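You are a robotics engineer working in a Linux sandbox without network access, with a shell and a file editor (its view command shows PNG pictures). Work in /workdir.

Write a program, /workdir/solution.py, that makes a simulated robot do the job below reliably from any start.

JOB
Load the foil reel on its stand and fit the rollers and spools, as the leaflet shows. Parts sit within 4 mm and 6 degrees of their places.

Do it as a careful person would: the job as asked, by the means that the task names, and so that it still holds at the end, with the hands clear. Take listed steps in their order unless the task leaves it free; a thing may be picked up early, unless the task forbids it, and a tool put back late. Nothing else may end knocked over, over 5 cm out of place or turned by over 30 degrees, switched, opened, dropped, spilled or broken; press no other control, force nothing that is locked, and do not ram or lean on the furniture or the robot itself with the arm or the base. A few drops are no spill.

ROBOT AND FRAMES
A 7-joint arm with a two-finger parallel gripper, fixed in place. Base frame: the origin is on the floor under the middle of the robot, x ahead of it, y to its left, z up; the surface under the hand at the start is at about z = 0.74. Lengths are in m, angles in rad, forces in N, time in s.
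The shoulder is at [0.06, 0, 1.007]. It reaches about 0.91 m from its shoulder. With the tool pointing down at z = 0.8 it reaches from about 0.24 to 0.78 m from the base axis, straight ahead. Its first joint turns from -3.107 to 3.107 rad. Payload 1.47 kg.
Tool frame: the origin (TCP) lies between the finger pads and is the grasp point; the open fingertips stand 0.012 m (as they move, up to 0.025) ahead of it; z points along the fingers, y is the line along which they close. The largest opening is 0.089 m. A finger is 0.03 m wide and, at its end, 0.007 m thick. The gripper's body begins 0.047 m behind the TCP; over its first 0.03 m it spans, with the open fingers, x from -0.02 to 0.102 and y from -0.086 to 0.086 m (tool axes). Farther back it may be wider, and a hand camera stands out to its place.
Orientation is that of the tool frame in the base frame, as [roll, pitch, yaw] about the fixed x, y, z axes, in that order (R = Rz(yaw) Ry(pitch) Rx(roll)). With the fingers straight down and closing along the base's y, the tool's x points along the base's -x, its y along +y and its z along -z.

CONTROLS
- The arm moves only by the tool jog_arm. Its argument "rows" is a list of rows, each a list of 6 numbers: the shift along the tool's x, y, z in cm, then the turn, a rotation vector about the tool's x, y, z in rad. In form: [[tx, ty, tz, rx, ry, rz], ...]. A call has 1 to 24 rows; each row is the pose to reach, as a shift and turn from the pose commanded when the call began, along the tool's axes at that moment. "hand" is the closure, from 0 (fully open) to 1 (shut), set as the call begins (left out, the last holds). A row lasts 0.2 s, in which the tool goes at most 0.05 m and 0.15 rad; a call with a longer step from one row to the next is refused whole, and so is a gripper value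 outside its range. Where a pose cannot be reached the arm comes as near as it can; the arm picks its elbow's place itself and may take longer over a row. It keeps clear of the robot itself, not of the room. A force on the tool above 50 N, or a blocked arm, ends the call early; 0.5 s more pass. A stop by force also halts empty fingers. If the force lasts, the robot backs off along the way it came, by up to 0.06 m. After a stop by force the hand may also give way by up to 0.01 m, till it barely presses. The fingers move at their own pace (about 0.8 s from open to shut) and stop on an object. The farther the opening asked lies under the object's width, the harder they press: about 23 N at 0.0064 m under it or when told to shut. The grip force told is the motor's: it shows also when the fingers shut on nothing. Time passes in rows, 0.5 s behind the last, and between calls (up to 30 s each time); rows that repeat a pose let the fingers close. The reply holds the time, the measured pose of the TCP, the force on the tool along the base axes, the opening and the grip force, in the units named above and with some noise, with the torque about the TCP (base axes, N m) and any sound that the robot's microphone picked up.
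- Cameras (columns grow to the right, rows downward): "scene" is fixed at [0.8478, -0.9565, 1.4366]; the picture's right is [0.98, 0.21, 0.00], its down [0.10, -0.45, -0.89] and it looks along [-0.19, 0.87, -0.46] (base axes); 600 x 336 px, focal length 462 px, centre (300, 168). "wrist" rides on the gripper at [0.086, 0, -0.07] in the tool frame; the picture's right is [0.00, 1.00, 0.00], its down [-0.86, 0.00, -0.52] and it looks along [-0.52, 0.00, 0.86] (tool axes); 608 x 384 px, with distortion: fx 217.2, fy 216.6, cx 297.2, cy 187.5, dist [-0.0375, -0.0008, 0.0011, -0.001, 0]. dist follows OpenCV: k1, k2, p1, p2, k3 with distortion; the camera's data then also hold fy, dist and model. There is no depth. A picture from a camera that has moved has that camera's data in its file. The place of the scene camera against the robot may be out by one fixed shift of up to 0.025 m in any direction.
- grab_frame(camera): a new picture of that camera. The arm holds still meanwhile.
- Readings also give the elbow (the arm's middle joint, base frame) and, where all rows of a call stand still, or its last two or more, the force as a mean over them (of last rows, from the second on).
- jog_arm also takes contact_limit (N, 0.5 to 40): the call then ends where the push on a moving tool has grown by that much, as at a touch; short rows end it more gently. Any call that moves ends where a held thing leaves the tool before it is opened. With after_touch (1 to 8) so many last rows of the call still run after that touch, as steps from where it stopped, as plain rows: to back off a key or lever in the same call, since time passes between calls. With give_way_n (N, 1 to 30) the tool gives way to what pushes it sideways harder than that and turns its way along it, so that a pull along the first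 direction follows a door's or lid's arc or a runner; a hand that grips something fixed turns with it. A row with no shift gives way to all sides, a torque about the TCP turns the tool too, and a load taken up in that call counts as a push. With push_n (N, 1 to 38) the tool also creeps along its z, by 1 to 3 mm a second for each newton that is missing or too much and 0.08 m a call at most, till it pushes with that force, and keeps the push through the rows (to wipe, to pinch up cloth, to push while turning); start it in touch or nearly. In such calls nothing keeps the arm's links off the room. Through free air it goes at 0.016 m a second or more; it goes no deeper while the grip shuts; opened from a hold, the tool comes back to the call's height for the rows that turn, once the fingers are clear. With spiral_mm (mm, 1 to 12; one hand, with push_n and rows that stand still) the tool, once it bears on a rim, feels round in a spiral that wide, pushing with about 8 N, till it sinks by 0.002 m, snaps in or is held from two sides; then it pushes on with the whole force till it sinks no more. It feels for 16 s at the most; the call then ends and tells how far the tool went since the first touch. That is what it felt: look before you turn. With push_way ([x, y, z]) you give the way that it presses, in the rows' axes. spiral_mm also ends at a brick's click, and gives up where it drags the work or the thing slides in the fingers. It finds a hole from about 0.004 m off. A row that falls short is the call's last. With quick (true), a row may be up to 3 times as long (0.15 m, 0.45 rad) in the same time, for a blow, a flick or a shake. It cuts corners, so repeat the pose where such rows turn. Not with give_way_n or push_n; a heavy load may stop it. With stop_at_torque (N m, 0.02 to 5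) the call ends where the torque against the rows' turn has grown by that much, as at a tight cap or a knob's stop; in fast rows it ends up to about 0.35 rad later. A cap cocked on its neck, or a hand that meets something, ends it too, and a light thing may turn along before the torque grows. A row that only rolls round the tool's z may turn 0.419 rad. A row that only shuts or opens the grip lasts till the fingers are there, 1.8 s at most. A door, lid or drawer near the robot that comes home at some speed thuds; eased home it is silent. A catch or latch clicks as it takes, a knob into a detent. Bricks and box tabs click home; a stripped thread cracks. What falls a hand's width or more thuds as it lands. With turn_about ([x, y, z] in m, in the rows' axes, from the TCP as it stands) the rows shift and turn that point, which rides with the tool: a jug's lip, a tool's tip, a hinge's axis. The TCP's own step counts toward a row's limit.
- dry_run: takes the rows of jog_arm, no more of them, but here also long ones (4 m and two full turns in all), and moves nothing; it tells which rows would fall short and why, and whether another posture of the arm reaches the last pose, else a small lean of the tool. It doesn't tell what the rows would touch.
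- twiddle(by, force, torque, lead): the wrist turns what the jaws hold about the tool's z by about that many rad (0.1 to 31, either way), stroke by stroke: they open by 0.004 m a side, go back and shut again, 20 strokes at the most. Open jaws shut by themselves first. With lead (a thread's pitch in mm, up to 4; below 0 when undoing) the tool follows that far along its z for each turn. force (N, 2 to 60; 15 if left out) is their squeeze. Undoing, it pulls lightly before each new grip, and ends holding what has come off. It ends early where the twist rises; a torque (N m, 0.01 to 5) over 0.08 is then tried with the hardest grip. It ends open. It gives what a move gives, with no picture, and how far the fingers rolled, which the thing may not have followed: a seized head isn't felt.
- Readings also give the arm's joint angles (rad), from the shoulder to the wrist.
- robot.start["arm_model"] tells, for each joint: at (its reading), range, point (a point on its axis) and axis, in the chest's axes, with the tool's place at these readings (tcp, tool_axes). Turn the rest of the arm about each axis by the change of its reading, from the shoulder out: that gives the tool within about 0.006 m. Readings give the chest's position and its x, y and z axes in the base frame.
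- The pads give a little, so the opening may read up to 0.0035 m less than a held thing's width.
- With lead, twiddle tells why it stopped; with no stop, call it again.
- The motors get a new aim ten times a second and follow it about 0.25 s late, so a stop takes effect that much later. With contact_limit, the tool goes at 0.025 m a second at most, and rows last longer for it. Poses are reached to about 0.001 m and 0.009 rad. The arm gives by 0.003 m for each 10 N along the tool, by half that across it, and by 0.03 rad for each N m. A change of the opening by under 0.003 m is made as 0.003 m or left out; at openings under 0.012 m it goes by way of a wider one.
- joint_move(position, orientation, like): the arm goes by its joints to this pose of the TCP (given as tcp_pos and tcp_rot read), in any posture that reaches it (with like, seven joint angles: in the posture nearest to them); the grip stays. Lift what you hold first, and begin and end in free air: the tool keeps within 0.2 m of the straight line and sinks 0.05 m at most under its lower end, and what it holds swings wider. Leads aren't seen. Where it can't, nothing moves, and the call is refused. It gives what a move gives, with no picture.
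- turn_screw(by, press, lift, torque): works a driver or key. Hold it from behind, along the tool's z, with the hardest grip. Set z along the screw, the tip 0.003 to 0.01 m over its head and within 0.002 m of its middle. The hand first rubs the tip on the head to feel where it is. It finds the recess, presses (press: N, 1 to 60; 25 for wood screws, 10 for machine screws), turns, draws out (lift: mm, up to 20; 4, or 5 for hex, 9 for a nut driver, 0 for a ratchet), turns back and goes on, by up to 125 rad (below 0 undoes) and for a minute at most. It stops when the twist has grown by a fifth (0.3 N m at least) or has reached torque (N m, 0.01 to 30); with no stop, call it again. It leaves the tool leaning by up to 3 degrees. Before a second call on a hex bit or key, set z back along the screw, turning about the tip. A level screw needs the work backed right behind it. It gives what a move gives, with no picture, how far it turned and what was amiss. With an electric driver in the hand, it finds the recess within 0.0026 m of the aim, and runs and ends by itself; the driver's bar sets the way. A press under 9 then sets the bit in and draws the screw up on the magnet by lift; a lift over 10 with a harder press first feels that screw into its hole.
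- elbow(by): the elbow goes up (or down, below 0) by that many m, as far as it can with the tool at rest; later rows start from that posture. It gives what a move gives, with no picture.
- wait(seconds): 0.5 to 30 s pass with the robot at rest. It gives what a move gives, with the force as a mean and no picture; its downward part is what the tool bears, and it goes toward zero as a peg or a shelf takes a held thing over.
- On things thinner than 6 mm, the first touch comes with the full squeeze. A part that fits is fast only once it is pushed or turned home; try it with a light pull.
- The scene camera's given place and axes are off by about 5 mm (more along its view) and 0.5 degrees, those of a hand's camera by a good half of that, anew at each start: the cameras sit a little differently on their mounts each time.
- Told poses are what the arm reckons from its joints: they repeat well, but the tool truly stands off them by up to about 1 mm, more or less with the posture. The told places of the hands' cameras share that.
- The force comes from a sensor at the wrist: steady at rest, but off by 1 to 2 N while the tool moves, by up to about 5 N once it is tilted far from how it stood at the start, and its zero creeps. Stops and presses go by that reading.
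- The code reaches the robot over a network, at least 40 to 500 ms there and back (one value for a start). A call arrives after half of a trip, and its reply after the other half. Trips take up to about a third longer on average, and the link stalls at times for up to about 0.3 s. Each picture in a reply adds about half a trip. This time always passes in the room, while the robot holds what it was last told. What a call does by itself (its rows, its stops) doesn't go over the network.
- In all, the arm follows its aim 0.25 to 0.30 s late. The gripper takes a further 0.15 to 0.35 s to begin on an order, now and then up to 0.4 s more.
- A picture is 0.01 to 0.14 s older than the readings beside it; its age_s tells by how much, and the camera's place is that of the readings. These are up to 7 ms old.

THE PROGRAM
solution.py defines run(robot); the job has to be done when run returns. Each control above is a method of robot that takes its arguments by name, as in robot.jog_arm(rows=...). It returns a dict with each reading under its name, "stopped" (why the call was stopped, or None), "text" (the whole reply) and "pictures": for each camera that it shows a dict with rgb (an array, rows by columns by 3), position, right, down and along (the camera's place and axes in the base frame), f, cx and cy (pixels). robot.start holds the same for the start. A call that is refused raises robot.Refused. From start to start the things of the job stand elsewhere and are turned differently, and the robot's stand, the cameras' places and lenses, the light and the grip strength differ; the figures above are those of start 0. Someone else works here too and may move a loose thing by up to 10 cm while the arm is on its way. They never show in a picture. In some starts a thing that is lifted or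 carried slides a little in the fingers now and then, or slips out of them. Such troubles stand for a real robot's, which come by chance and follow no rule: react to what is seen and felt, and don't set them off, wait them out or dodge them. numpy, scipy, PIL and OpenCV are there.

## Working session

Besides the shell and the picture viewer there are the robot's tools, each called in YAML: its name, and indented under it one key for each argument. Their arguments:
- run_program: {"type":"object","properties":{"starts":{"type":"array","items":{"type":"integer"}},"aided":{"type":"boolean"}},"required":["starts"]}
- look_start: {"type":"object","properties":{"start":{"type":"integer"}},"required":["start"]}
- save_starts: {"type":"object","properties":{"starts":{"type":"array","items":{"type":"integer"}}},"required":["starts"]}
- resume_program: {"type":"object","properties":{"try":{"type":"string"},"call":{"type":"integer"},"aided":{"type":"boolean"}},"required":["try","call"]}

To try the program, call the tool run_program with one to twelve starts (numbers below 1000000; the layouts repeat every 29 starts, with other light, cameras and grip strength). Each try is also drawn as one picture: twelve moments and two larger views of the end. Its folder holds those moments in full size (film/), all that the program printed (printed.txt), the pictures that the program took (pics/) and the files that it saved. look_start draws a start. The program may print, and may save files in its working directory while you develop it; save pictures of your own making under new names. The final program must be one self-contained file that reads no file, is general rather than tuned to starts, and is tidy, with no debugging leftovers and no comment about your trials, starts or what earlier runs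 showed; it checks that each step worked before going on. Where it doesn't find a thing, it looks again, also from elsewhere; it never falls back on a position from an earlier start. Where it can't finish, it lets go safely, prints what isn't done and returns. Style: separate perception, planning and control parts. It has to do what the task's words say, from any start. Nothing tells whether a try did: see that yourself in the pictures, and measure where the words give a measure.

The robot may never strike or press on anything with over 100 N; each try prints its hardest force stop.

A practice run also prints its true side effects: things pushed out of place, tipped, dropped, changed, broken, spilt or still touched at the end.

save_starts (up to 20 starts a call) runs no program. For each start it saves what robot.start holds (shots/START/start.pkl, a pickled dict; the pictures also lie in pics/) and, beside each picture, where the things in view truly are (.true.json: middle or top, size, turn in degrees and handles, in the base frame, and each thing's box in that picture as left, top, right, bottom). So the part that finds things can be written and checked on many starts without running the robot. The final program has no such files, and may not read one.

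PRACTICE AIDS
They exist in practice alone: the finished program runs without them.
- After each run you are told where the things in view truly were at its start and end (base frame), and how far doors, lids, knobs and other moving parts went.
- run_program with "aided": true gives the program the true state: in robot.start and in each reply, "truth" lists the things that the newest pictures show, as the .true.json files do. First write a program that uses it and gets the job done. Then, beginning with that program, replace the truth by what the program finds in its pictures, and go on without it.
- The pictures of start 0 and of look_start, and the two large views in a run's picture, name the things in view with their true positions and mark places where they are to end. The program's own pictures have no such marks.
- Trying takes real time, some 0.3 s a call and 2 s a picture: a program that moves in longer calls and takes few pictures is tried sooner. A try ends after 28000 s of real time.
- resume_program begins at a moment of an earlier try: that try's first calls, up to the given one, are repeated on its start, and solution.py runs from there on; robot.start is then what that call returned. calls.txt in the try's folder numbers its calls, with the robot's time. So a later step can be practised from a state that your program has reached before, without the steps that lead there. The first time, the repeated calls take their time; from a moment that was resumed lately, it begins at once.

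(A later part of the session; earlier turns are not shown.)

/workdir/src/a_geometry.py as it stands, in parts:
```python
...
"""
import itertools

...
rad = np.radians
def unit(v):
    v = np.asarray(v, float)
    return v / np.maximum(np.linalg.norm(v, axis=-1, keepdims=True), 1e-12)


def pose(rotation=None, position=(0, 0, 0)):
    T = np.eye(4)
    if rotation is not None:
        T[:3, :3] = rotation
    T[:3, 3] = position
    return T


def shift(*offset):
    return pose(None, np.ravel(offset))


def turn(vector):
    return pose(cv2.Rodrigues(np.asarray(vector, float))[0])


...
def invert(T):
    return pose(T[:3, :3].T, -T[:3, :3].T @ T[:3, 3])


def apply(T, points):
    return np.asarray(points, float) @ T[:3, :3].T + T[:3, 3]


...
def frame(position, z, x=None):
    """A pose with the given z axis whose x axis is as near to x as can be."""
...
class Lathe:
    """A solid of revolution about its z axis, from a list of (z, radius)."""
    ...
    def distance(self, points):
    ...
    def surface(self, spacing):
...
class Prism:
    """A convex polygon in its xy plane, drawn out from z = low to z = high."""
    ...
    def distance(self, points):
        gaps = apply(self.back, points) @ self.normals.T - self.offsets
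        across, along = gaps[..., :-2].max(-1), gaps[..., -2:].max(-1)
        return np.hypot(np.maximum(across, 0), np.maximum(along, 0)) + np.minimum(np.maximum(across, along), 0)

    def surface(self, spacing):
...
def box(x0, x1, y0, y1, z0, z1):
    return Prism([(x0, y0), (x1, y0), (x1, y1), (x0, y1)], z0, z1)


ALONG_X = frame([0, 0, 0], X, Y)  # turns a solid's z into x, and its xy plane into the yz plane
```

View /workdir/v/a.png

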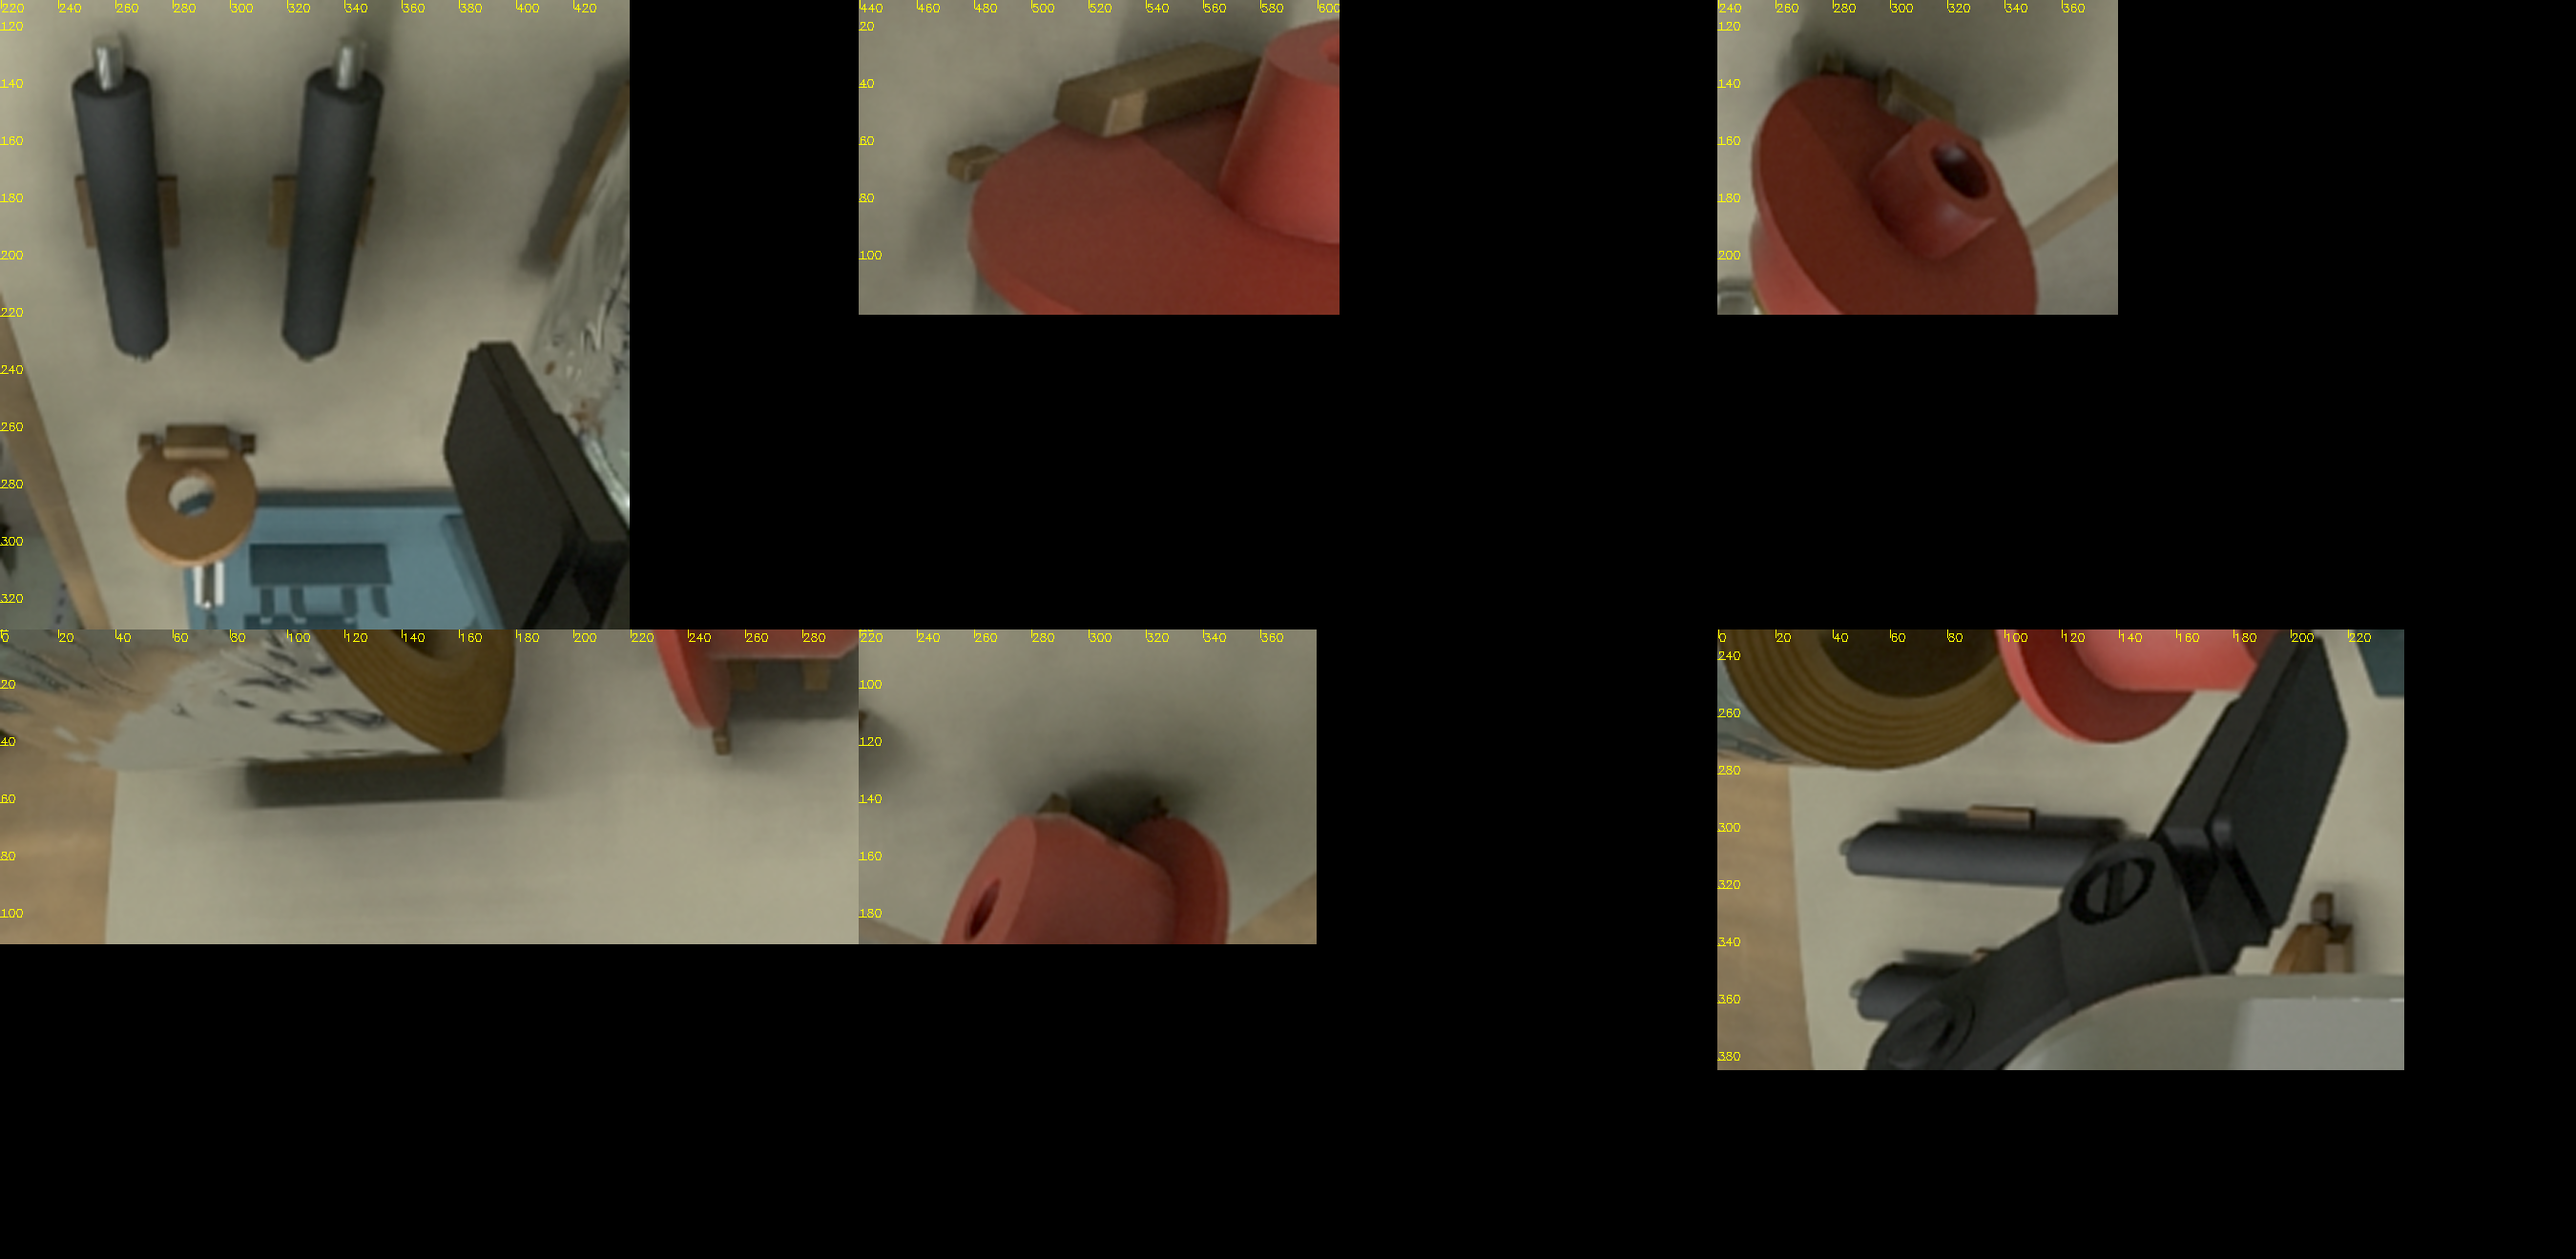

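```bash
cd /workdir; cat > src/b_models.py <<'E'


# =============================================================================
# Models of the stand, the parts and the hand
# =============================================================================

TABLE_Z, PLATE_Z = -12.0, 12.0
BOARD_HALF = np.array([440.0, 175.0])
SHAFT_Y, SHAFT_Z, SHAFT_ROOT, SHAFT_TIP = 80.3, 95.0, -115.3, 80.4
PIN_HOLE = np.array([64.5, SHAFT_Y, SHAFT_Z + 6.8])
FEED_X, FEED_HALF = -31.5, 58.6
FORK_Y, FORK_Z = (-9.8, -54.9), 35.6
POST_Y, POST_TOP = -95.0, 46.0


def on_shaft(x, facing=1):
    return frame([x, SHAFT_Y, SHAFT_Z], facing * X, Z)


def stand_solids():
    plate = Prism([(-123, -111.7), (83, -111.7), (94.6, -100.2), (94.6, 120.6), (83, 132.1),
                   (-123, 132.1), (-134.6, 120.6), (-134.6, -100.2)], 0, PLATE_Z)
    flank = [(47.6, PLATE_Z), (31.9, 114.4), (15.1, 128.7)]
    upright = Prism([(SHAFT_Y + y, z) for y, z in flank] + [(SHAFT_Y - y, z) for y, z in flank[::-1]],
                    -128.6, -115.8, ALONG_X)
    solids = [plate, upright, box(FEED_X - 35.1, FEED_X + 35.1, -105, -87, PLATE_Z, PLATE_Z),
              Lathe([(SHAFT_ROOT, 10), (58.7, 10)], at=on_shaft(0)),
              box(58.7, 70.3, SHAFT_Y - 6.8, SHAFT_Y + 6.8, SHAFT_Z - 6.8, SHAFT_Z + 6.8),
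              Lathe([(0, 2.9)], at=shift(PIN_HOLE)),
              Lathe([(70.3, 10), (76.2, 10), (SHAFT_TIP, 5.8)], at=on_shaft(0))]
    tooth = [(4.4, FORK_Z), (11.9, FORK_Z), (11.9, 51.7), (7, 51.7), (4.4, 47.8)]
    for x in (FEED_X - FEED_HALF, FEED_X + FEED_HALF):
        solids.append(box(x - 2.8, x + 2.8, -71.8, 7, PLATE_Z, FORK_Z))
        solids.append(Lathe([(PLATE_Z, 3.9), (POST_TOP - 1.1, 3.9), (POST_TOP, 2.8)], at=shift(x, POST_Y, 0)))
        for fork, side in itertools.product(FORK_Y, (-1, 1)):
            solids.append(Prism([(fork + side * y, z) for y, z in tooth], x - 2.8, x + 2.8, ALONG_X))
    return solids


def holder_solids():
    """The pin's block and the spools' pegs on the board."""
    return [box(160.2, 180, -109.8, -90, 0, 25.8), Lathe([(0, 3)], at=shift(170.1, -99.9, 25.8)),
            Lathe([(0, 3.5), (12.8, 3.5)], at=shift(330.3, 60.3, 0)),
            Lathe([(0, 3.5), (12.8, 3.5)], at=shift(390.3, 60.3, 0))]


def cradle_solids():
    """Rough outlines of the wooden chocks that the larger parts wait in."""
    return [box(-198, -174, -116, -88, 0, 14), box(-190, -182, -127, -77, 0, 8),
            box(-345, -315, -70, -39, 0, 4), box(-345, -315, -135, -104, 0, 4), box(246, 264, -120, -80, 0, 6),
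            box(-241, -187, 48, 92, 0, 18), box(-232, -222, 30, 110, 0, 12),
            box(322, 376, -107, -63, 0, 18), box(357, 367, -125, -45, 0, 12), box(-393, -297, 22, 113, 0, 12)]


STAND, HOLDERS, CRADLES = stand_solids(), holder_solids(), cradle_solids()
BOARD = box(-BOARD_HALF[0], BOARD_HALF[0], -BOARD_HALF[1], BOARD_HALF[1], TABLE_Z, 0)
BOARD_RIM = box(-BOARD_HALF[0], BOARD_HALF[0], -BOARD_HALF[1], BOARD_HALF[1], -1.2, -1.2)
TABLE = box(-1500, 1500, -1200, 900, -200, TABLE_Z)
KEEP_OUT = [Prism([(180, TABLE_Z), (365, 265), (700, 265), (700, TABLE_Z)], -800, 700, ALONG_X),
            box(-1000, -470, -60, 700, TABLE_Z, 45)]  # the leaflet behind the board, the tray beside it


class Kind:
    """A sort of part: its shape, where it may be gripped, and how it comes to rest.

    sections are (from z, to z, radius) of the stretches that the pads may hold;
    rests are (tilt of the part's z from upright, height of its middle).
    """

    def __init__(self, name, profile, bore, sections, rests, reversible, balance=0.0):
        self.name, self.profile, self.bore = name, profile, bore
        self.sections, self.rests, self.reversible, self.balance = sections, rests, reversible, balance
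        self.body = Lathe(profile, bore)
        self.radius = self.body.profile[:, 1].max()
        self.half_length = self.body.profile[-1, 0]
        self.cloud = self.body.surface(max(3.0, self.radius / 6))

    def solid(self, at):
        return Lathe(self.profile, self.bore, at)


def mirrored(half):
    return [(-z, r) for z, r in half[::-1]] + half


CORK = Kind("cork brake disc", mirrored([(3.1, 30), (4, 29.2)]), 10.3, [(-3.2, 3.2, 30)],
            [(90, 30), (0, 4)], True)
CONE = Kind("core cone", [(-36.5, 18), (-14.5, 18), (-14.5, 54), (-9.5, 54), (-9.5, 37.3), (25.6, 37.3), (36.5, 30.9)],
            11.4, [(-9.5, 25.6, 37.3), (-36.5, -14.5, 18)], [(90, 54), (116, 44.4), (31, 40.5), (180, 36.5), (0, 36.5)],
            False, 5.0)
REEL = Kind("foil reel", mirrored([(48, 60)]), 38, [], [(90, 60), (0, 48)], True)
COLLAR = Kind("brass collar", mirrored([(7.1, 19), (8, 18.2)]), 10.2, [(-7.2, 7.2, 19)], [(90, 19), (0, 8)], True)
PIN = Kind("lock pin", [(-27, 7), (-24.6, 9), (-12.1, 9), (-12.1, 3.9), (0.7, 3.9), (0.7, 2.2), (26.9, 2.2)], 0,
           [(-25, -12.5, 9)], [(90, 9), (100, 6.8), (0, 27)], False, -10.0)
ROLLER = Kind("guide roller", mirrored([(53.4, 11), (53.4, 4), (65.6, 4)]), 0, [(-53, 53, 11)], [(90, 11)], True)
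SPOOL = Kind("edge spool", mirrored([(12.8, 9.7), (12.8, 12.9), (15, 12.9)]), 4.5, [(-15, 15, 12.9)],
             [(0, 15), (90, 12.9)], True)


class Part:
    """One part of the job: its seat, the straight run that leads there, and what is known of it."""

    def __init__(self, kind, seat, way, run, cradle=None):
        self.kind, self.seat, self.way, self.run = kind, seat, way, run
        self.cradle = cradle  # where the board has a cradle for it: the first place to look
        self.pose = None      # as last seen; None while it is in the hand or not yet found
        self.seated = False

    def solid(self):
        return self.kind.solid(self.pose)


def job_parts():
    """The parts in the leaflet's order."""
    def threaded(kind, x, cradle, facing=1):
        run = SHAFT_TIP + 10 + kind.half_length - x
        return Part(kind, on_shaft(x, facing), -X, run, frame(cradle, facing * X, Z))

    parts = [threaded(CORK, -111.3, (-186.2, -101.8, 30)), threaded(CONE, -70.8, (-215.5, 70.2, 54)),
             threaded(REEL, -32.3, (-345.4, 67.8, 60)), threaded(CONE, 6.2, (350.6, -85, 54), -1),
             threaded(COLLAR, 50.7, (255.1, -99.7, 19)), Part(PIN, frame(PIN_HOLE + 0.7 * Z, -Z, X), -Z, 34)]
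    for fork, cradle in zip(FORK_Y, (-54.2, -119.3)):
        parts.append(Part(ROLLER, frame([FEED_X, fork, FORK_Z + 4], X, Z), -Z, 26, frame([-330.3, cradle, 11], X, Z)))
    for side in (-1, 1):
        parts.append(Part(SPOOL, shift(FEED_X + side * FEED_HALF, POST_Y, PLATE_Z + 15), -Z, 41))
    return parts


MAX_OPENING, PAD_HALF, PAD_LENGTH, LINK = 89.0, 15.0, 37.0, 55.0


def link_angle(opening):
    return np.arcsin((opening / 2 - 9) / LINK)


def tip_ahead(opening):
    """How far the fingertips stand ahead of the TCP."""
    return LINK * np.cos(link_angle(opening)) - 30


def hull_of_discs(centres, radius):
    angles = np.arange(8) * np.pi / 4
    ring = radius * np.column_stack([np.cos(angles), np.sin(angles)])
    return cv2.convexHull((np.array(centres)[:, None] + ring).reshape(-1, 2).astype(np.float32))[:, 0]


def finger_solids(opening):
    """The pad, its backing and the links of both fingers, in the tool frame."""
    tip = np.array([opening / 2, tip_ahead(opening)])
    swing = link_angle(opening) + rad(22)

    def finger(*corners):
        return tip + np.array(corners) * [1, -1]

    knuckle = [(35, -91), np.array([35, -91]) + 49.6 * np.array([np.sin(swing), np.cos(swing)]), finger((26, 61))[0]]
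    pieces = [(finger((0, 0), (7, 0), (7, 39), (0, 39)), PAD_HALF),
              (finger((7, 7), (14.5, 7), (14.5, 42), (7, 42)), 9),
              (finger((4, 40), (15, 39), (33, 56), (33, 66), (22, 69), (4, 52)), 13),
              (hull_of_discs([(20, -76), finger((11, 46))[0]], 6.5), 14), (hull_of_discs(knuckle, 7.5), 7)]
    return [Prism(polygon * [side, 1], -half, half, ALONG_X) for polygon, half in pieces for side in (-1, 1)]


ACROSS_Y = frame([0, 0, 0], -Y, X)  # turns a solid's xy plane into the xz plane
HOUSING = Prism([(-20, -47), (22, -47), (25, -77), (38, -150), (-38, -150), (-23, -77)], -52, 52, ACROSS_Y)
FITTINGS = [box(-57, -25, -22, 22, -122, -78),
            Prism([(30, -126), (30, -112), (74, -75), (97, -61), (112, -85), (89, -100)], -15, 15, ACROSS_Y)]


@functools.lru_cache(maxsize=None)
def _hand_cloud(opening):
    fingers = [solid.surface(3.5 if k < 4 else 6) for k, solid in enumerate(finger_solids(opening))]
    return np.vstack(fingers + [solid.surface(11) for solid in [HOUSING] + FITTINGS])


def hand_cloud(opening):
    """Points on the hand's surface, in the tool frame."""
    return _hand_cloud(int(round(opening)))
E
sed -i 's/^import itertools/import functools\nimport itertools/' src/a_geometry.py
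cat > src/d_planning.py <<'E'


# =============================================================================
# Planning
# =============================================================================

class Kinematics:
    """The arm's joints, from the robot's own description; poses are in the base frame."""

    LOW = np.array([-2.9, -1.0, -0.1, 0.5, -2.5, 0.22, -2.85])
    HIGH = np.array([2.9, 1.9, 0.1, 2.95, 2.5, 2.85, 2.85])
    MOVING = [0, 1, 3, 4, 5, 6]  # the third joint stays at zero, which keeps the elbow up

    def __init__(self, start):
        model = start["arm_model"]
        chest = pose(np.array(start["chest axes"], float).T, 1000 * np.array(start["chest position"]))
        self.at = np.array(model["at"])
        self.points = apply(chest, 1000 * np.array(model["point"]))
        self.axes = unit(np.array(model["axis"]) @ chest[:3, :3].T)
        self.tool = tool_pose(start)
        self.shoulder = self.points[1]

    def forward(self, joints):
        """Tool poses, and a point on and the direction of each joint's axis, for rows of joint angles."""
        T = np.tile(np.eye(4), (len(joints), 1, 1))
        points, axes = [], []
        for point, axis, angle in zip(self.points, self.axes, (joints - self.at).T):
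            points.append(T[:, :3, :3] @ point + T[:, :3, 3])
            axes.append(T[:, :3, :3] @ axis)
            cross = np.cross(np.eye(3), axis)
            R = np.eye(3) + np.sin(angle)[:, None, None] * cross + (1 - np.cos(angle))[:, None, None] * (cross @ cross)
            T[:, :3, 3] += np.einsum("nij,nj->ni", T[:, :3, :3], point - R @ point)
            T[:, :3, :3] = T[:, :3, :3] @ R
        return T @ self.tool, np.stack(points, 1), np.stack(axes, 1)

    def track(self, goals, seeds, rounds=25):
        """The joint angles near the seeds that reach the goals, and which of them are usable."""
        joints = np.array(seeds, float)
        joints[:, 2] = 0
        reached = np.zeros(len(joints), bool)
        for _ in range(rounds):
            todo = np.flatnonzero(~reached)
            if not len(todo):
                break
            T, points, axes = self.forward(joints[todo])
            twist = Rotation.from_matrix(goals[todo, :3, :3] @ T[:, :3, :3].transpose(0, 2, 1)).as_rotvec()
            error = np.hstack([(goals[todo, :3, 3] - T[:, :3, 3]) / 300, twist])
            J = np.concatenate([np.cross(axes, T[:, None, :3, 3] - points) / 300, axes], 2)[:, self.MOVING]
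            step = (J @ np.linalg.solve(J.transpose(0, 2, 1) @ J + 2e-4 * np.eye(6), error[..., None]))[..., 0]
            step *= 0.5 / np.maximum(np.abs(step).max(1, keepdims=True), 0.5)
            joints[np.ix_(todo, self.MOVING)] += step
            joints[:, 3] = np.maximum(joints[:, 3], self.LOW[3] - 0.05)
            reached[todo] = np.abs(error).max(1) < 1e-3
        return joints, reached & np.all((joints > self.LOW) & (joints < self.HIGH), 1)

    def solve(self, goals):
        """An easy posture for each goal, and its cost (infinite where there is none)."""
        goals = np.array(goals)
        wrist = goals[:, :3, 3] - 230 * goals[:, :3, 2] - self.shoulder
        heading = np.arctan2(wrist[:, 1], wrist[:, 0])
        outward = np.column_stack([np.cos(heading), np.sin(heading), 0 * heading])
        seeds = np.tile([0, 0.3, 0, 1.6, 0, 1.3, 0], (len(goals), 1))
        seeds[:, 0] = heading
        pointing = goals[:, :3, 2]
        ahead, aside = np.sum(pointing * outward, 1), np.cross(outward, pointing)[:, 2]
        forearm = -0.5 * pointing[:, 2] + 0.87 * ahead
        seeds[:, 4] = np.arctan2(aside, -0.87 * pointing[:, 2] - 0.5 * ahead) * self.roll_sense
        seeds[:, 5] = np.pi - np.arccos(np.clip(forearm, -0.9, 0.9)) - 0.8
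        turned = self.forward(seeds)[0][:, :3, :3].transpose(0, 2, 1) @ goals[:, :3, :3]
        seeds[:, 6] = np.arctan2(turned[:, 1, 0] - turned[:, 0, 1], turned[:, 0, 0] + turned[:, 1, 1])
        joints, _ = self.track(goals, seeds)
        joints[:, 6] = (joints[:, 6] + np.pi) % (2 * np.pi) - np.pi
        joints, usable = self.track(goals, joints, 2)
        margin = np.minimum(joints - self.LOW, self.HIGH - joints)[:, self.MOVING]
        cost = 6 * np.sum(np.maximum(0.4 - margin, 0) ** 2, 1) + 0.05 * joints[:, 4] ** 2
        return joints, np.where(usable, cost, np.inf)

    roll_sense = 1

    def links(self, joints):
        """Centres and radii of balls that cover the wrist and the forearm."""
        T, points, axes = self.forward(joints)
        balls = [(T[:, :3, 3] - back * T[:, :3, 2], 50) for back in (175, 215, 255)]
        balls += [(points[:, 4] - back * axes[:, 4], 55) for back in (70, 150, 230, 310)]
        balls += [(points[:, 4], 72), (points[:, 3], 75)]
        return np.stack([centre for centre, _ in balls], 1), np.array([radius for _, radius in balls])


class Grasp:
    """A way to hold a part: its pose in the tool frame and the opening at which the pads touch it."""

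    def __init__(self, hold, width, cost=0.0):
        self.hold, self.width, self.cost = hold, width, cost


def on_pad(points, tip, margin):
    """The share of the points (tool x and z) that lie on the pad by at least the margin."""
    return np.mean((np.abs(points[:, 0]) < PAD_HALF - margin) & (points[:, 2] < tip - margin)
                   & (points[:, 2] > tip - PAD_LENGTH + margin))


def round_grasps(kind):
    """Grasps across a round stretch, with the tool leaning along the part's axis by various angles."""
    grasps = []
    for (low, high, radius), lean in itertools.product(kind.sections, range(-180, 180, 15)):
        tip, turned = tip_ahead(2 * radius), turn(rad(lean) * Y)
        stretch = np.linspace(max(low, (low + high) / 2 - 18), min(high, (low + high) / 2 + 18), 13)
        for across, deep in itertools.product((-12, -8, -4, 0, 4, 8, 12), (4, 6.5, 10, 14, 18, 22)):
            hold = shift(across, 0, tip - deep) @ turned @ shift(0, 0, -(low + high) / 2)
            line = apply(hold, stretch[:, None] * Z)
            shares = [on_pad(line, tip, margin) for margin in (0, 2, 4, 6)]
            if shares[0] < 0.65:
                continue
            ends = min(on_pad(line[[0, -1]], tip, 1), 1) if kind is SPOOL else 1
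            lever = abs(apply(hold, kind.balance * Z)[0])
            cost = 3 * (1 - np.mean(shares)) + 1.5 * (1 - ends) + 0.01 * lever + 0.3 * abs(np.sin(2 * rad(lean)))
            grasps.append(Grasp(hold, 2 * radius, cost))
    return grasps


def wall_grasps(kind):
    """Grasps of the reel by its wall, one finger in the core, the tool askew so as to pass the shaft."""
    grasps = []
    for skew, deep, camera, inner in itertools.product((0, 35, 40, 45, 50, 55), (4, 8, 12, 16, 24), (-1, 1), (-1, 1)):
        a = rad(skew)
        half_chord = PAD_HALF / np.cos(a) + deep * np.tan(a) / 2
        if half_chord > 31 or (skew == 0 and (camera < 0 or deep < 16)):
            continue
        level = np.sqrt(kind.bore ** 2 - half_chord ** 2)
        width = kind.radius - level
        pointing = np.array([np.sin(a) * camera, 0, -np.cos(a)])
        tip = np.array([camera * (half_chord - PAD_HALF * np.cos(a)), level + width / 2,
                        kind.half_length - deep - PAD_HALF * np.sin(a)])
        tool = frame(tip - tip_ahead(width) * pointing, pointing, -camera * inner * np.cross(Y, pointing))
        grasps.append(Grasp(invert(tool), width, 6 / deep + 0.01 * skew))
    return grasps


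def end_grasps(kind):
    """Grasps by the end faces, good only for moving a part to a better place."""
    width = 2 * kind.half_length
    if width > MAX_OPENING - 12:
        return []
    return [Grasp(frame([across, 0, tip_ahead(width) - deep], side * Y), width, 1 + 4 / deep)
            for across, deep, side in itertools.product((-8, 0, 8), (4, 7, 11), (-1, 1))]


@functools.lru_cache(maxsize=None)
def grasps_of(kind):
    """The grasps of a kind in which no more of the hand than the pads comes near it."""
    grasps = []
    for grasp in wall_grasps(kind) if kind is REEL else round_grasps(kind):
        gap = kind.solid(grasp.hold).distance(hand_cloud(grasp.width + 6)).min()
        if gap > 1.2:
            grasp.cost += 0.4 * max(2.5 - gap, 0)
            grasps.append(grasp)
    return grasps


class Move:
    """A tool pose at which a part is taken or left, with its posture and the opening used there."""

    def __init__(self, tool, joints, cost):
        self.tool, self.joints, self.cost = tool, joints, cost
        self.gape = None


class Planner:
    """Chooses grasps, postures and paths, in the board frame, from what the scene holds."""

    STAND_OFF = 55.0
    LIFT = 30.0
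    FAR = 40.0

    def __init__(self, kinematics, scene):
        self.kinematics, self.scene = kinematics, scene

    def in_base(self, poses):
        return self.scene.board @ np.array(poses)

    def obstacles(self, without=None):
        foot = apply(invert(self.scene.board), self.kinematics.shoulder)
        column = Lathe([(-330, 85), (90, 85)], at=shift(foot))
        parts = [part.solid() for part in self.scene.parts if part.pose is not None and part is not without]
        return [s for s in STAND + HOLDERS if s.reach > 3] + CRADLES + KEEP_OUT + [BOARD, TABLE, column] + parts

    def gap(self, solids, cloud, poses, enough=10.0):
        """The least distance of the cloud, put at each of the poses, from the solids."""
        poses = np.array(poses)
        points = (cloud @ poses[:, :3, :3].transpose(0, 2, 1) + poses[:, None, :3, 3]).reshape(-1, 3)
        cells, member = np.unique(np.floor(points / 32).astype(np.int64) @ [1, 1 << 12, 1 << 24],
                                  return_index=True, return_inverse=True)[1:]
        least = enough
        for solid in solids:
            near = solid.distance(points[cells]) < least + 56
            if near.any():
                least = min(least, solid.distance(points[near[member]]).min())
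        return least

    def arm_gap(self, solids, joints):
        centres, radii = self.kinematics.links(np.array(joints))
        centres = apply(invert(self.scene.board), centres)
        return min((solid.distance(centres) - radii).min() for solid in solids)

    def follow(self, poses, joints):
        """The postures along the poses, starting from joints; None where the arm cannot follow."""
        path, usable = self.kinematics.track(self.in_base(poses), np.tile(joints, (len(poses), 1)))
        return path if usable.all() and np.abs(np.diff(path, axis=0)).max(initial=0) < 0.6 else None

    def options(self, grasps, part_poses, rolls):
        """For each grasp, the reachable tool poses on any of the part poses, cheapest first."""
        spins = np.array([at @ turn(roll * Z) for at in part_poses for roll in rolls])
        tools = spins[None] @ np.array([invert(grasp.hold) for grasp in grasps])[:, None]
        sideways = np.abs(tools[..., 2, 1])
        hopeful = (tools[..., 2, 2] < 0.2) & (tools[..., 2, 3] - 47 * tools[..., 2, 2] - 40 * sideways > TABLE_Z)
        joints, cost = np.zeros(tools.shape[:2] + (7,)), np.full(tools.shape[:2], np.inf)
        if hopeful.any():
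            joints[hopeful], cost[hopeful] = self.kinematics.solve(self.in_base(tools[hopeful]))
        cost += 0.5 * (1 + tools[..., 2, 2]) + 0.3 * sideways
        return [[Move(tools[g, k], joints[g, k], cost[g, k]) for k in np.argsort(cost[g]) if np.isfinite(cost[g, k])]
                for g in range(len(grasps))]

    @staticmethod
    def rolls(at):
        """Turns about the part's axis to try, beginning with its x axis pointing as far up as it can."""
        return np.arctan2(at[2, 1], at[2, 0]) * (abs(at[2, 2]) < 0.95) + rad(np.arange(0, 360, 10))

    @staticmethod
    def line(tool, offset, spacing=9.0):
        count = int(np.linalg.norm(offset) / spacing) + 2
        return [shift(share * np.asarray(offset)) @ tool for share in np.linspace(0, 1, count)]

    def vet(self, move, grasp, kind, solids, carry, spares):
        """What it costs in tight spots to come with open jaws to a held part's pose and to carry it by carry."""
        least = self.gap(solids, hand_cloud(grasp.width), [move.tool])
        if least < 1:
            return np.inf
        back, carried = self.line(move.tool, -self.STAND_OFF * move.tool[:3, 2]), self.line(move.tool, carry)
        paths = [self.follow(poses, move.joints) for poses in (back, carried)]
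        if any(path is None for path in paths) or self.arm_gap(solids, np.vstack(paths)) < 8:
            return np.inf
        least = min(least, self.gap(solids, hand_cloud(grasp.width), carried))
        best = np.inf
        for spare in spares:
            gape = min(grasp.width + spare, MAX_OPENING)
            gap = min(least, self.gap(solids, hand_cloud(gape), back))
            own = self.gap([kind.solid(move.tool @ grasp.hold)], hand_cloud(gape), back)
            cost = 0.08 * max(6 - gap, 0) ** 2 + 0.08 * max(min(spares[0] / 2, 4.5) - own, 0) ** 2
            if min(gap, own) > 1 and cost < best:
                best, move.gape = cost, gape
            if cost == 0:
                break
        return best

    def cheapest(self, moves, vet, ceiling=np.inf):
        best = None
        for move in moves:
            if move.cost >= ceiling:
                break
            move.cost += vet(move)
            if move.cost < ceiling:
                best, ceiling = move, move.cost
        return best

    def seats(self, part):
        return [part.seat, part.seat @ turn(np.pi * X)] if part.kind.reversible else [part.seat]

    def ends(self, part):
        return [part.pose, part.pose @ turn(np.pi * X)] if part.kind is REEL else [part.pose]

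    def take(self, part, grasp, moves, ceiling=np.inf):
        solids = self.obstacles(part)
        return self.cheapest(moves, lambda m: self.vet(m, grasp, part.kind, solids, self.LIFT * Z, (16, 11, 7)), ceiling)

    def leave(self, part, grasp, moves, ceiling=np.inf):
        solids = self.obstacles(part)
        return self.cheapest(moves, lambda m: self.vet(m, grasp, part.kind, solids, -part.run * part.way, (9, 6)), ceiling)

    def plan(self, part):
        """The best grasp that both takes the part from where it is and seats it: (grasp, take, leave)."""
        grasps = grasps_of(part.kind)
        takes = self.options(grasps, self.ends(part), self.rolls(part.pose))
        leaves = self.options(grasps, self.seats(part), self.rolls(part.seat))
        hopes = sorted(((grasp.cost + t[0].cost + s[0].cost, k) for k, (grasp, t, s)
                        in enumerate(zip(grasps, takes, leaves)) if t and s))
        best, ceiling = None, np.inf
        for hope, k in hopes:
            if hope > ceiling - 0.1:
                break
            take = self.take(part, grasps[k], takes[k], ceiling - grasps[k].cost - leaves[k][0].cost)
            leave = take and self.leave(part, grasps[k], leaves[k], ceiling - grasps[k].cost - take.cost)
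            if leave:
                best, ceiling = (grasps[k], take, leave), grasps[k].cost + take.cost + leave.cost
        return best
E
cat > tplan.py <<'E'
import sys,pickle,json,time,os
for f in ('a_geometry','b_models','d_planning'): exec(open(f'src/{f}.py').read())
def tool_pose(r): return pose(Rotation.from_euler('xyz',r['tcp_rot']).as_matrix(),1000*np.array(r['tcp_pos']))
st=pickle.load(open('shots/3/start.pkl','rb')); K=Kinematics(st)
rng=np.random.default_rng(0)
q=np.column_stack([rng.uniform(a,b,3000) for a,b in [(-.5,1.7),(-.3,1.2),(0,0),(.6,2.8),(-2,2),(.3,2.5),(-2.7,2.7)]])
T,P,A=K.forward(q); ok=(T[:,2,2]<0.2)&(T[:,2,3]>750)&(T[:,2,3]<1150); T=T[ok]; print(ok.sum())
for s in (1,-1,0):
    K.roll_sense=s; t=time.time(); j,c=K.solve(T); print(s,np.isfinite(c).mean(),time.time()-t)
for q4 in (.3,.4,.45,.5,.6,.7): 
    T,P,A=K.forward(np.array([[0,0,0,q4,0,1,0]])); print(q4,np.linalg.norm(P[0,4]-P[0,1]))
for q5,q6 in ((0,0),(0,1.57),(0,2.5),(1,1.57)):
    T,P,A=K.forward(np.array([[0,.3,0,1.6,q5,q6,0]])); print(q5,q6,T[0,:3,2].round(2),A[0,4].round(2))
for k in (CORK,CONE,REEL,COLLAR,PIN,ROLLER,SPOOL): t=time.time(); print(k.name,len(grasps_of(k)),len(k.cloud),round(time.time()-t,2))
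print(len(hand_cloud(30)))
E
python3 tplan.py
```

```text
1211
1 0.9876135425268373 0.08216524124145508
-1 0.7440132122213047 0.11268353462219238
0 0.9752270850536746 0.08869314193725586
0.3 647.9889795093094
0.4 648.7935303609374
0.45 648.591790709062
0.5 647.9874602693977
0.6 645.5728252535584
0.7 641.5557854902047
0 0 [ 0.95  0.   -0.32] [ 0.95  0.   -0.32]
0 1.57 [-0.32  0.   -0.95] [ 0.95  0.   -0.32]
0 2.5 [-0.95  0.   -0.31] [ 0.95  0.   -0.32]
1 1.57 [-0.17  0.84 -0.51] [ 0.95  0.   -0.32]
cork brake disc 1008 339 0.48
core cone 260 461 0.88
foil reel 76 552 0.08
brass collar 1000 424 0.45
lock pin 1008 280 0.55
guide roller 458 1027 0.32
edge spool 746 435 0.38
2731
```

```bash
cd /workdir; ls; wc -l src/*.py *.py; cat src/a_geometry.py
```

```text
cal.pkl
crop.py
dims.pkl
ex1.py
ex_lib.py
meas.py
meas2.py
meas3.py
mont.py
pics
runs
shots
solution.py
src
start0
tab.py
tplan.py
v
  213 src/a_geometry.py
  177 src/b_models.py
  294 src/d_planning.py
   15 crop.py
   18 ex1.py
   76 ex_lib.py
  135 meas.py
   11 meas2.py
   26 meas3.py
   11 mont.py
   94 solution.py
   20 tab.py
   15 tplan.py
 1105 total
"""Loads the foil reel on its stand and fits the rollers and spools.

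Lengths are in mm and poses are 4 x 4 matrices, except where the robot is called.
The board frame has x along the shaft (towards its free end), y from the spool
posts towards the shaft and z up; its origin lies under the middle of the board.
"""
import functools
import itertools

import cv2
import numpy as np
from scipy.spatial.transform import Rotation

# =============================================================================
# Geometry
# =============================================================================

X, Y, Z = np.eye(3)
rad = np.radians


def unit(v):
    v = np.asarray(v, float)
    return v / np.maximum(np.linalg.norm(v, axis=-1, keepdims=True), 1e-12)


def pose(rotation=None, position=(0, 0, 0)):
    T = np.eye(4)
    if rotation is not None:
        T[:3, :3] = rotation
    T[:3, 3] = position
    return T


def shift(*offset):
    return pose(None, np.ravel(offset))


def turn(vector):
    return pose(cv2.Rodrigues(np.asarray(vector, float))[0])


def turn_vector(T):
    return Rotation.from_matrix(T[:3, :3]).as_rotvec()


def invert(T):
    return pose(T[:3, :3].T, -T[:3, :3].T @ T[:3, 3])


def apply(T, points):
    return np.asarray(points, float) @ T[:3, :3].T + T[:3, 3]


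def nudge(six):
    """The pose made of a shift (first three) and a rotation vector (last three)."""
    return shift(six[:3]) @ turn(six[3:])


def frame(position, z, x=None):
    """A pose with the given z axis whose x axis is as near to x as can be."""
    z = unit(z)
    if x is None or abs(unit(x) @ z) > 0.999:
        x = np.eye(3)[np.argmin(np.abs(z))]
    y = unit(np.cross(z, x))
    return pose(np.column_stack([np.cross(y, z), y, z]), position)


def angle_between(a, b):
    return float(np.arccos(np.clip(unit(a) @ unit(b), -1, 1)))


def between(A, B, share):
    T = A @ turn(share * turn_vector(invert(A) @ B))
    T[:3, 3] = A[:3, 3] + share * (B[:3, 3] - A[:3, 3])
    return T


def segment_samples(a, b, spacing):
    count = max(1, int(round(np.linalg.norm(b - a) / spacing)))
    share = (np.arange(count)[:, None] + 0.5) / count
    return a + share * (b - a), np.tile(unit(b - a), (count, 1))


class Lathe:
    """A solid of revolution about its z axis, from a list of (z, radius)."""

    def __init__(self, profile, bore=0.0, at=None):
        self.profile = np.array(profile, float)
        self.bore = bore
        self.at = np.eye(4) if at is None else at
        self.back = invert(self.at)
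        self.bands = [(z0, r0, z1, r1) for (z0, r0), (z1, r1)
                      in zip(self.profile, self.profile[1:]) if z1 > z0]
        low, high = self.profile[[0, -1], 0]
        self.middle = apply(self.at, [0, 0, (low + high) / 2])
        self.reach = np.hypot((high - low) / 2, self.profile[:, 1].max())

    def edges(self, eye, spacing):
        """Points and tangents along the rims and along the outline seen from eye."""
        eye = apply(self.back, eye)
        rims = list(self.profile)
        if self.bore:
            rims += [(self.profile[0, 0], self.bore), (self.profile[-1, 0], self.bore)]
        pieces = []
        for z, r in rims:
            a = np.linspace(0, 2 * np.pi, max(12, int(2 * np.pi * r / spacing)), endpoint=False)
            ring = np.column_stack([np.cos(a), np.sin(a), 0 * a])
            pieces.append((r * ring + z * Z, np.cross(Z, ring)))
        for z0, r0, z1, r1 in self.bands:
            cosine = (r0 + (r1 - r0) * (eye[2] - z0) / (z1 - z0)) / max(np.hypot(*eye[:2]), 1e-6)
            if abs(cosine) < 1 and z1 - z0 > 2:
                for a in np.arctan2(eye[1], eye[0]) + np.arccos(cosine) * np.array([-1, 1]):
                    out = np.array([np.cos(a), np.sin(a), 0])
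                    pieces.append(segment_samples(r0 * out + z0 * Z, r1 * out + z1 * Z, spacing))
        points, tangents = (np.vstack(part) for part in zip(*pieces))
        return apply(self.at, points), tangents @ self.at[:3, :3].T

    def hides(self, eye, points, skin=0.2):
        start = apply(self.back, points)
        way = apply(self.back, eye) - start
        rise = np.where(np.abs(way[:, 2]) < 1e-9, 1e-9, way[:, 2])
        hidden = np.zeros(len(start), bool)
        for z0, r0, z1, r1 in self.bands:
            slope = (r1 - r0) / (z1 - z0)
            t0, t1 = (z0 + skin / 4 - start[:, 2]) / rise, (z1 - skin / 4 - start[:, 2]) / rise
            enter, leave = np.maximum(np.minimum(t0, t1), 0), np.minimum(np.maximum(t0, t1), 1)
            r, dr = r0 - skin + slope * (start[:, 2] - z0), slope * rise
            a = way[:, 0] ** 2 + way[:, 1] ** 2 - dr ** 2
            b = start[:, 0] * way[:, 0] + start[:, 1] * way[:, 1] - r * dr
            c = start[:, 0] ** 2 + start[:, 1] ** 2 - r ** 2
            for t in (enter, leave, np.clip(-b / np.maximum(a, 1e-9), enter, leave)):
                hidden |= (enter < leave) & (a * t * t + 2 * b * t + c < 0)
        return hidden

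    def distance(self, points):
        local = apply(self.back, points)
        z, rho = local[..., 2], np.hypot(local[..., 0], local[..., 1])
        nearest = np.inf
        for z0, r0, z1, r1 in self.bands:
            across = rho - np.interp(z, [z0, z1], [r0, r1])
            if self.bore:
                across = np.maximum(across, self.bore - rho)
            along = np.maximum(z0 - z, z - z1)
            outside = np.hypot(np.maximum(across, 0), np.maximum(along, 0))
            nearest = np.minimum(nearest, outside + np.minimum(np.maximum(across, along), 0))
        return nearest

    def surface(self, spacing):
        outline = np.vstack([[self.profile[0, 0], self.bore], self.profile, [self.profile[-1, 0], self.bore]])
        points = []
        for a, b in zip(outline, outline[1:]):
            for z, r in np.linspace(a, b, int(np.linalg.norm(b - a) / spacing) + 1, endpoint=False):
                angles = np.linspace(0, 2 * np.pi, max(6, int(2 * np.pi * r / spacing)), endpoint=False)
                points.append(np.column_stack([r * np.cos(angles), r * np.sin(angles), z + 0 * angles]))
        return apply(self.at, np.vstack(points))


class Prism:
    """A convex polygon in its xy plane, drawn out from z = low to z = high."""

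    def __init__(self, polygon, low, high, at=None):
        self.polygon = np.array(polygon, float)
        self.low, self.high = low, high
        self.at = np.eye(4) if at is None else at
        self.back = invert(self.at)
        sides = np.roll(self.polygon, -1, 0) - self.polygon
        normals = unit(sides[:, ::-1] * [1, -1])
        normals *= np.sign(np.sum(normals * (self.polygon - self.polygon.mean(0)), 1))[:, None]
        self.normals = np.vstack([np.column_stack([normals, np.zeros(len(normals))]), -Z, Z])
        self.offsets = np.r_[np.sum(normals * self.polygon, 1), -low, high]
        self.floor, self.roof = (np.column_stack([self.polygon, np.full(len(normals), z)]) for z in (low, high))
        self.corners = apply(self.at, np.vstack([self.floor, self.roof]))
        self.middle = self.corners.mean(0)
        self.reach = np.linalg.norm(self.corners - self.middle, axis=1).max()

    def edges(self, eye, spacing):
        ends = list(zip(self.roof, np.roll(self.roof, -1, 0)))
        if self.high > self.low:
            ends += list(zip(self.floor, np.roll(self.floor, -1, 0))) + list(zip(self.floor, self.roof))
        points, tangents = (np.vstack(part) for part in zip(*(segment_samples(a, b, spacing) for a, b in ends)))
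        return apply(self.at, points), tangents @ self.at[:3, :3].T

    def hides(self, eye, points, skin=0.2):
        start = apply(self.back, points)
        gap = self.offsets - skin - start @ self.normals.T
        rate = (apply(self.back, eye) - start) @ self.normals.T
        t = gap / np.where(np.abs(rate) < 1e-9, 1e-9, rate)
        enter = np.where(rate < -1e-9, t, 0).max(1)
        leave = np.where(rate < -1e-9, 1, t).min(1)
        return np.maximum(enter, 0) < np.minimum(leave, 1)

    def distance(self, points):
        gaps = apply(self.back, points) @ self.normals.T - self.offsets
        across, along = gaps[..., :-2].max(-1), gaps[..., -2:].max(-1)
        return np.hypot(np.maximum(across, 0), np.maximum(along, 0)) + np.minimum(np.maximum(across, along), 0)

    def surface(self, spacing):
        def steps(a, b):
            return np.linspace(a, b, int(np.ceil(np.linalg.norm(np.subtract(b, a)) / spacing)) + 1)
        rim = np.vstack([steps(a, b)[:-1] for a, b in zip(self.polygon, np.roll(self.polygon, -1, 0))])
        low, high = self.polygon.min(0), self.polygon.max(0)
        grid = np.array(list(itertools.product(steps(low[0], high[0]), steps(low[1], high[1]))))
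        grid = grid[(grid @ self.normals[:-2, :2].T - self.offsets[:-2]).max(1) < -spacing / 3]
        layers = [(rim, z) for z in steps(self.low, self.high)] + [(grid, self.low), (grid, self.high)]
        return apply(self.at, np.vstack([np.column_stack([flat, np.full(len(flat), z)]) for flat, z in layers]))


def box(x0, x1, y0, y1, z0, z1):
    return Prism([(x0, y0), (x1, y0), (x1, y1), (x0, y1)], z0, z1)


ALONG_X = frame([0, 0, 0], X, Y)  # turns a solid's z into x, and its xy plane into the yz plane
```

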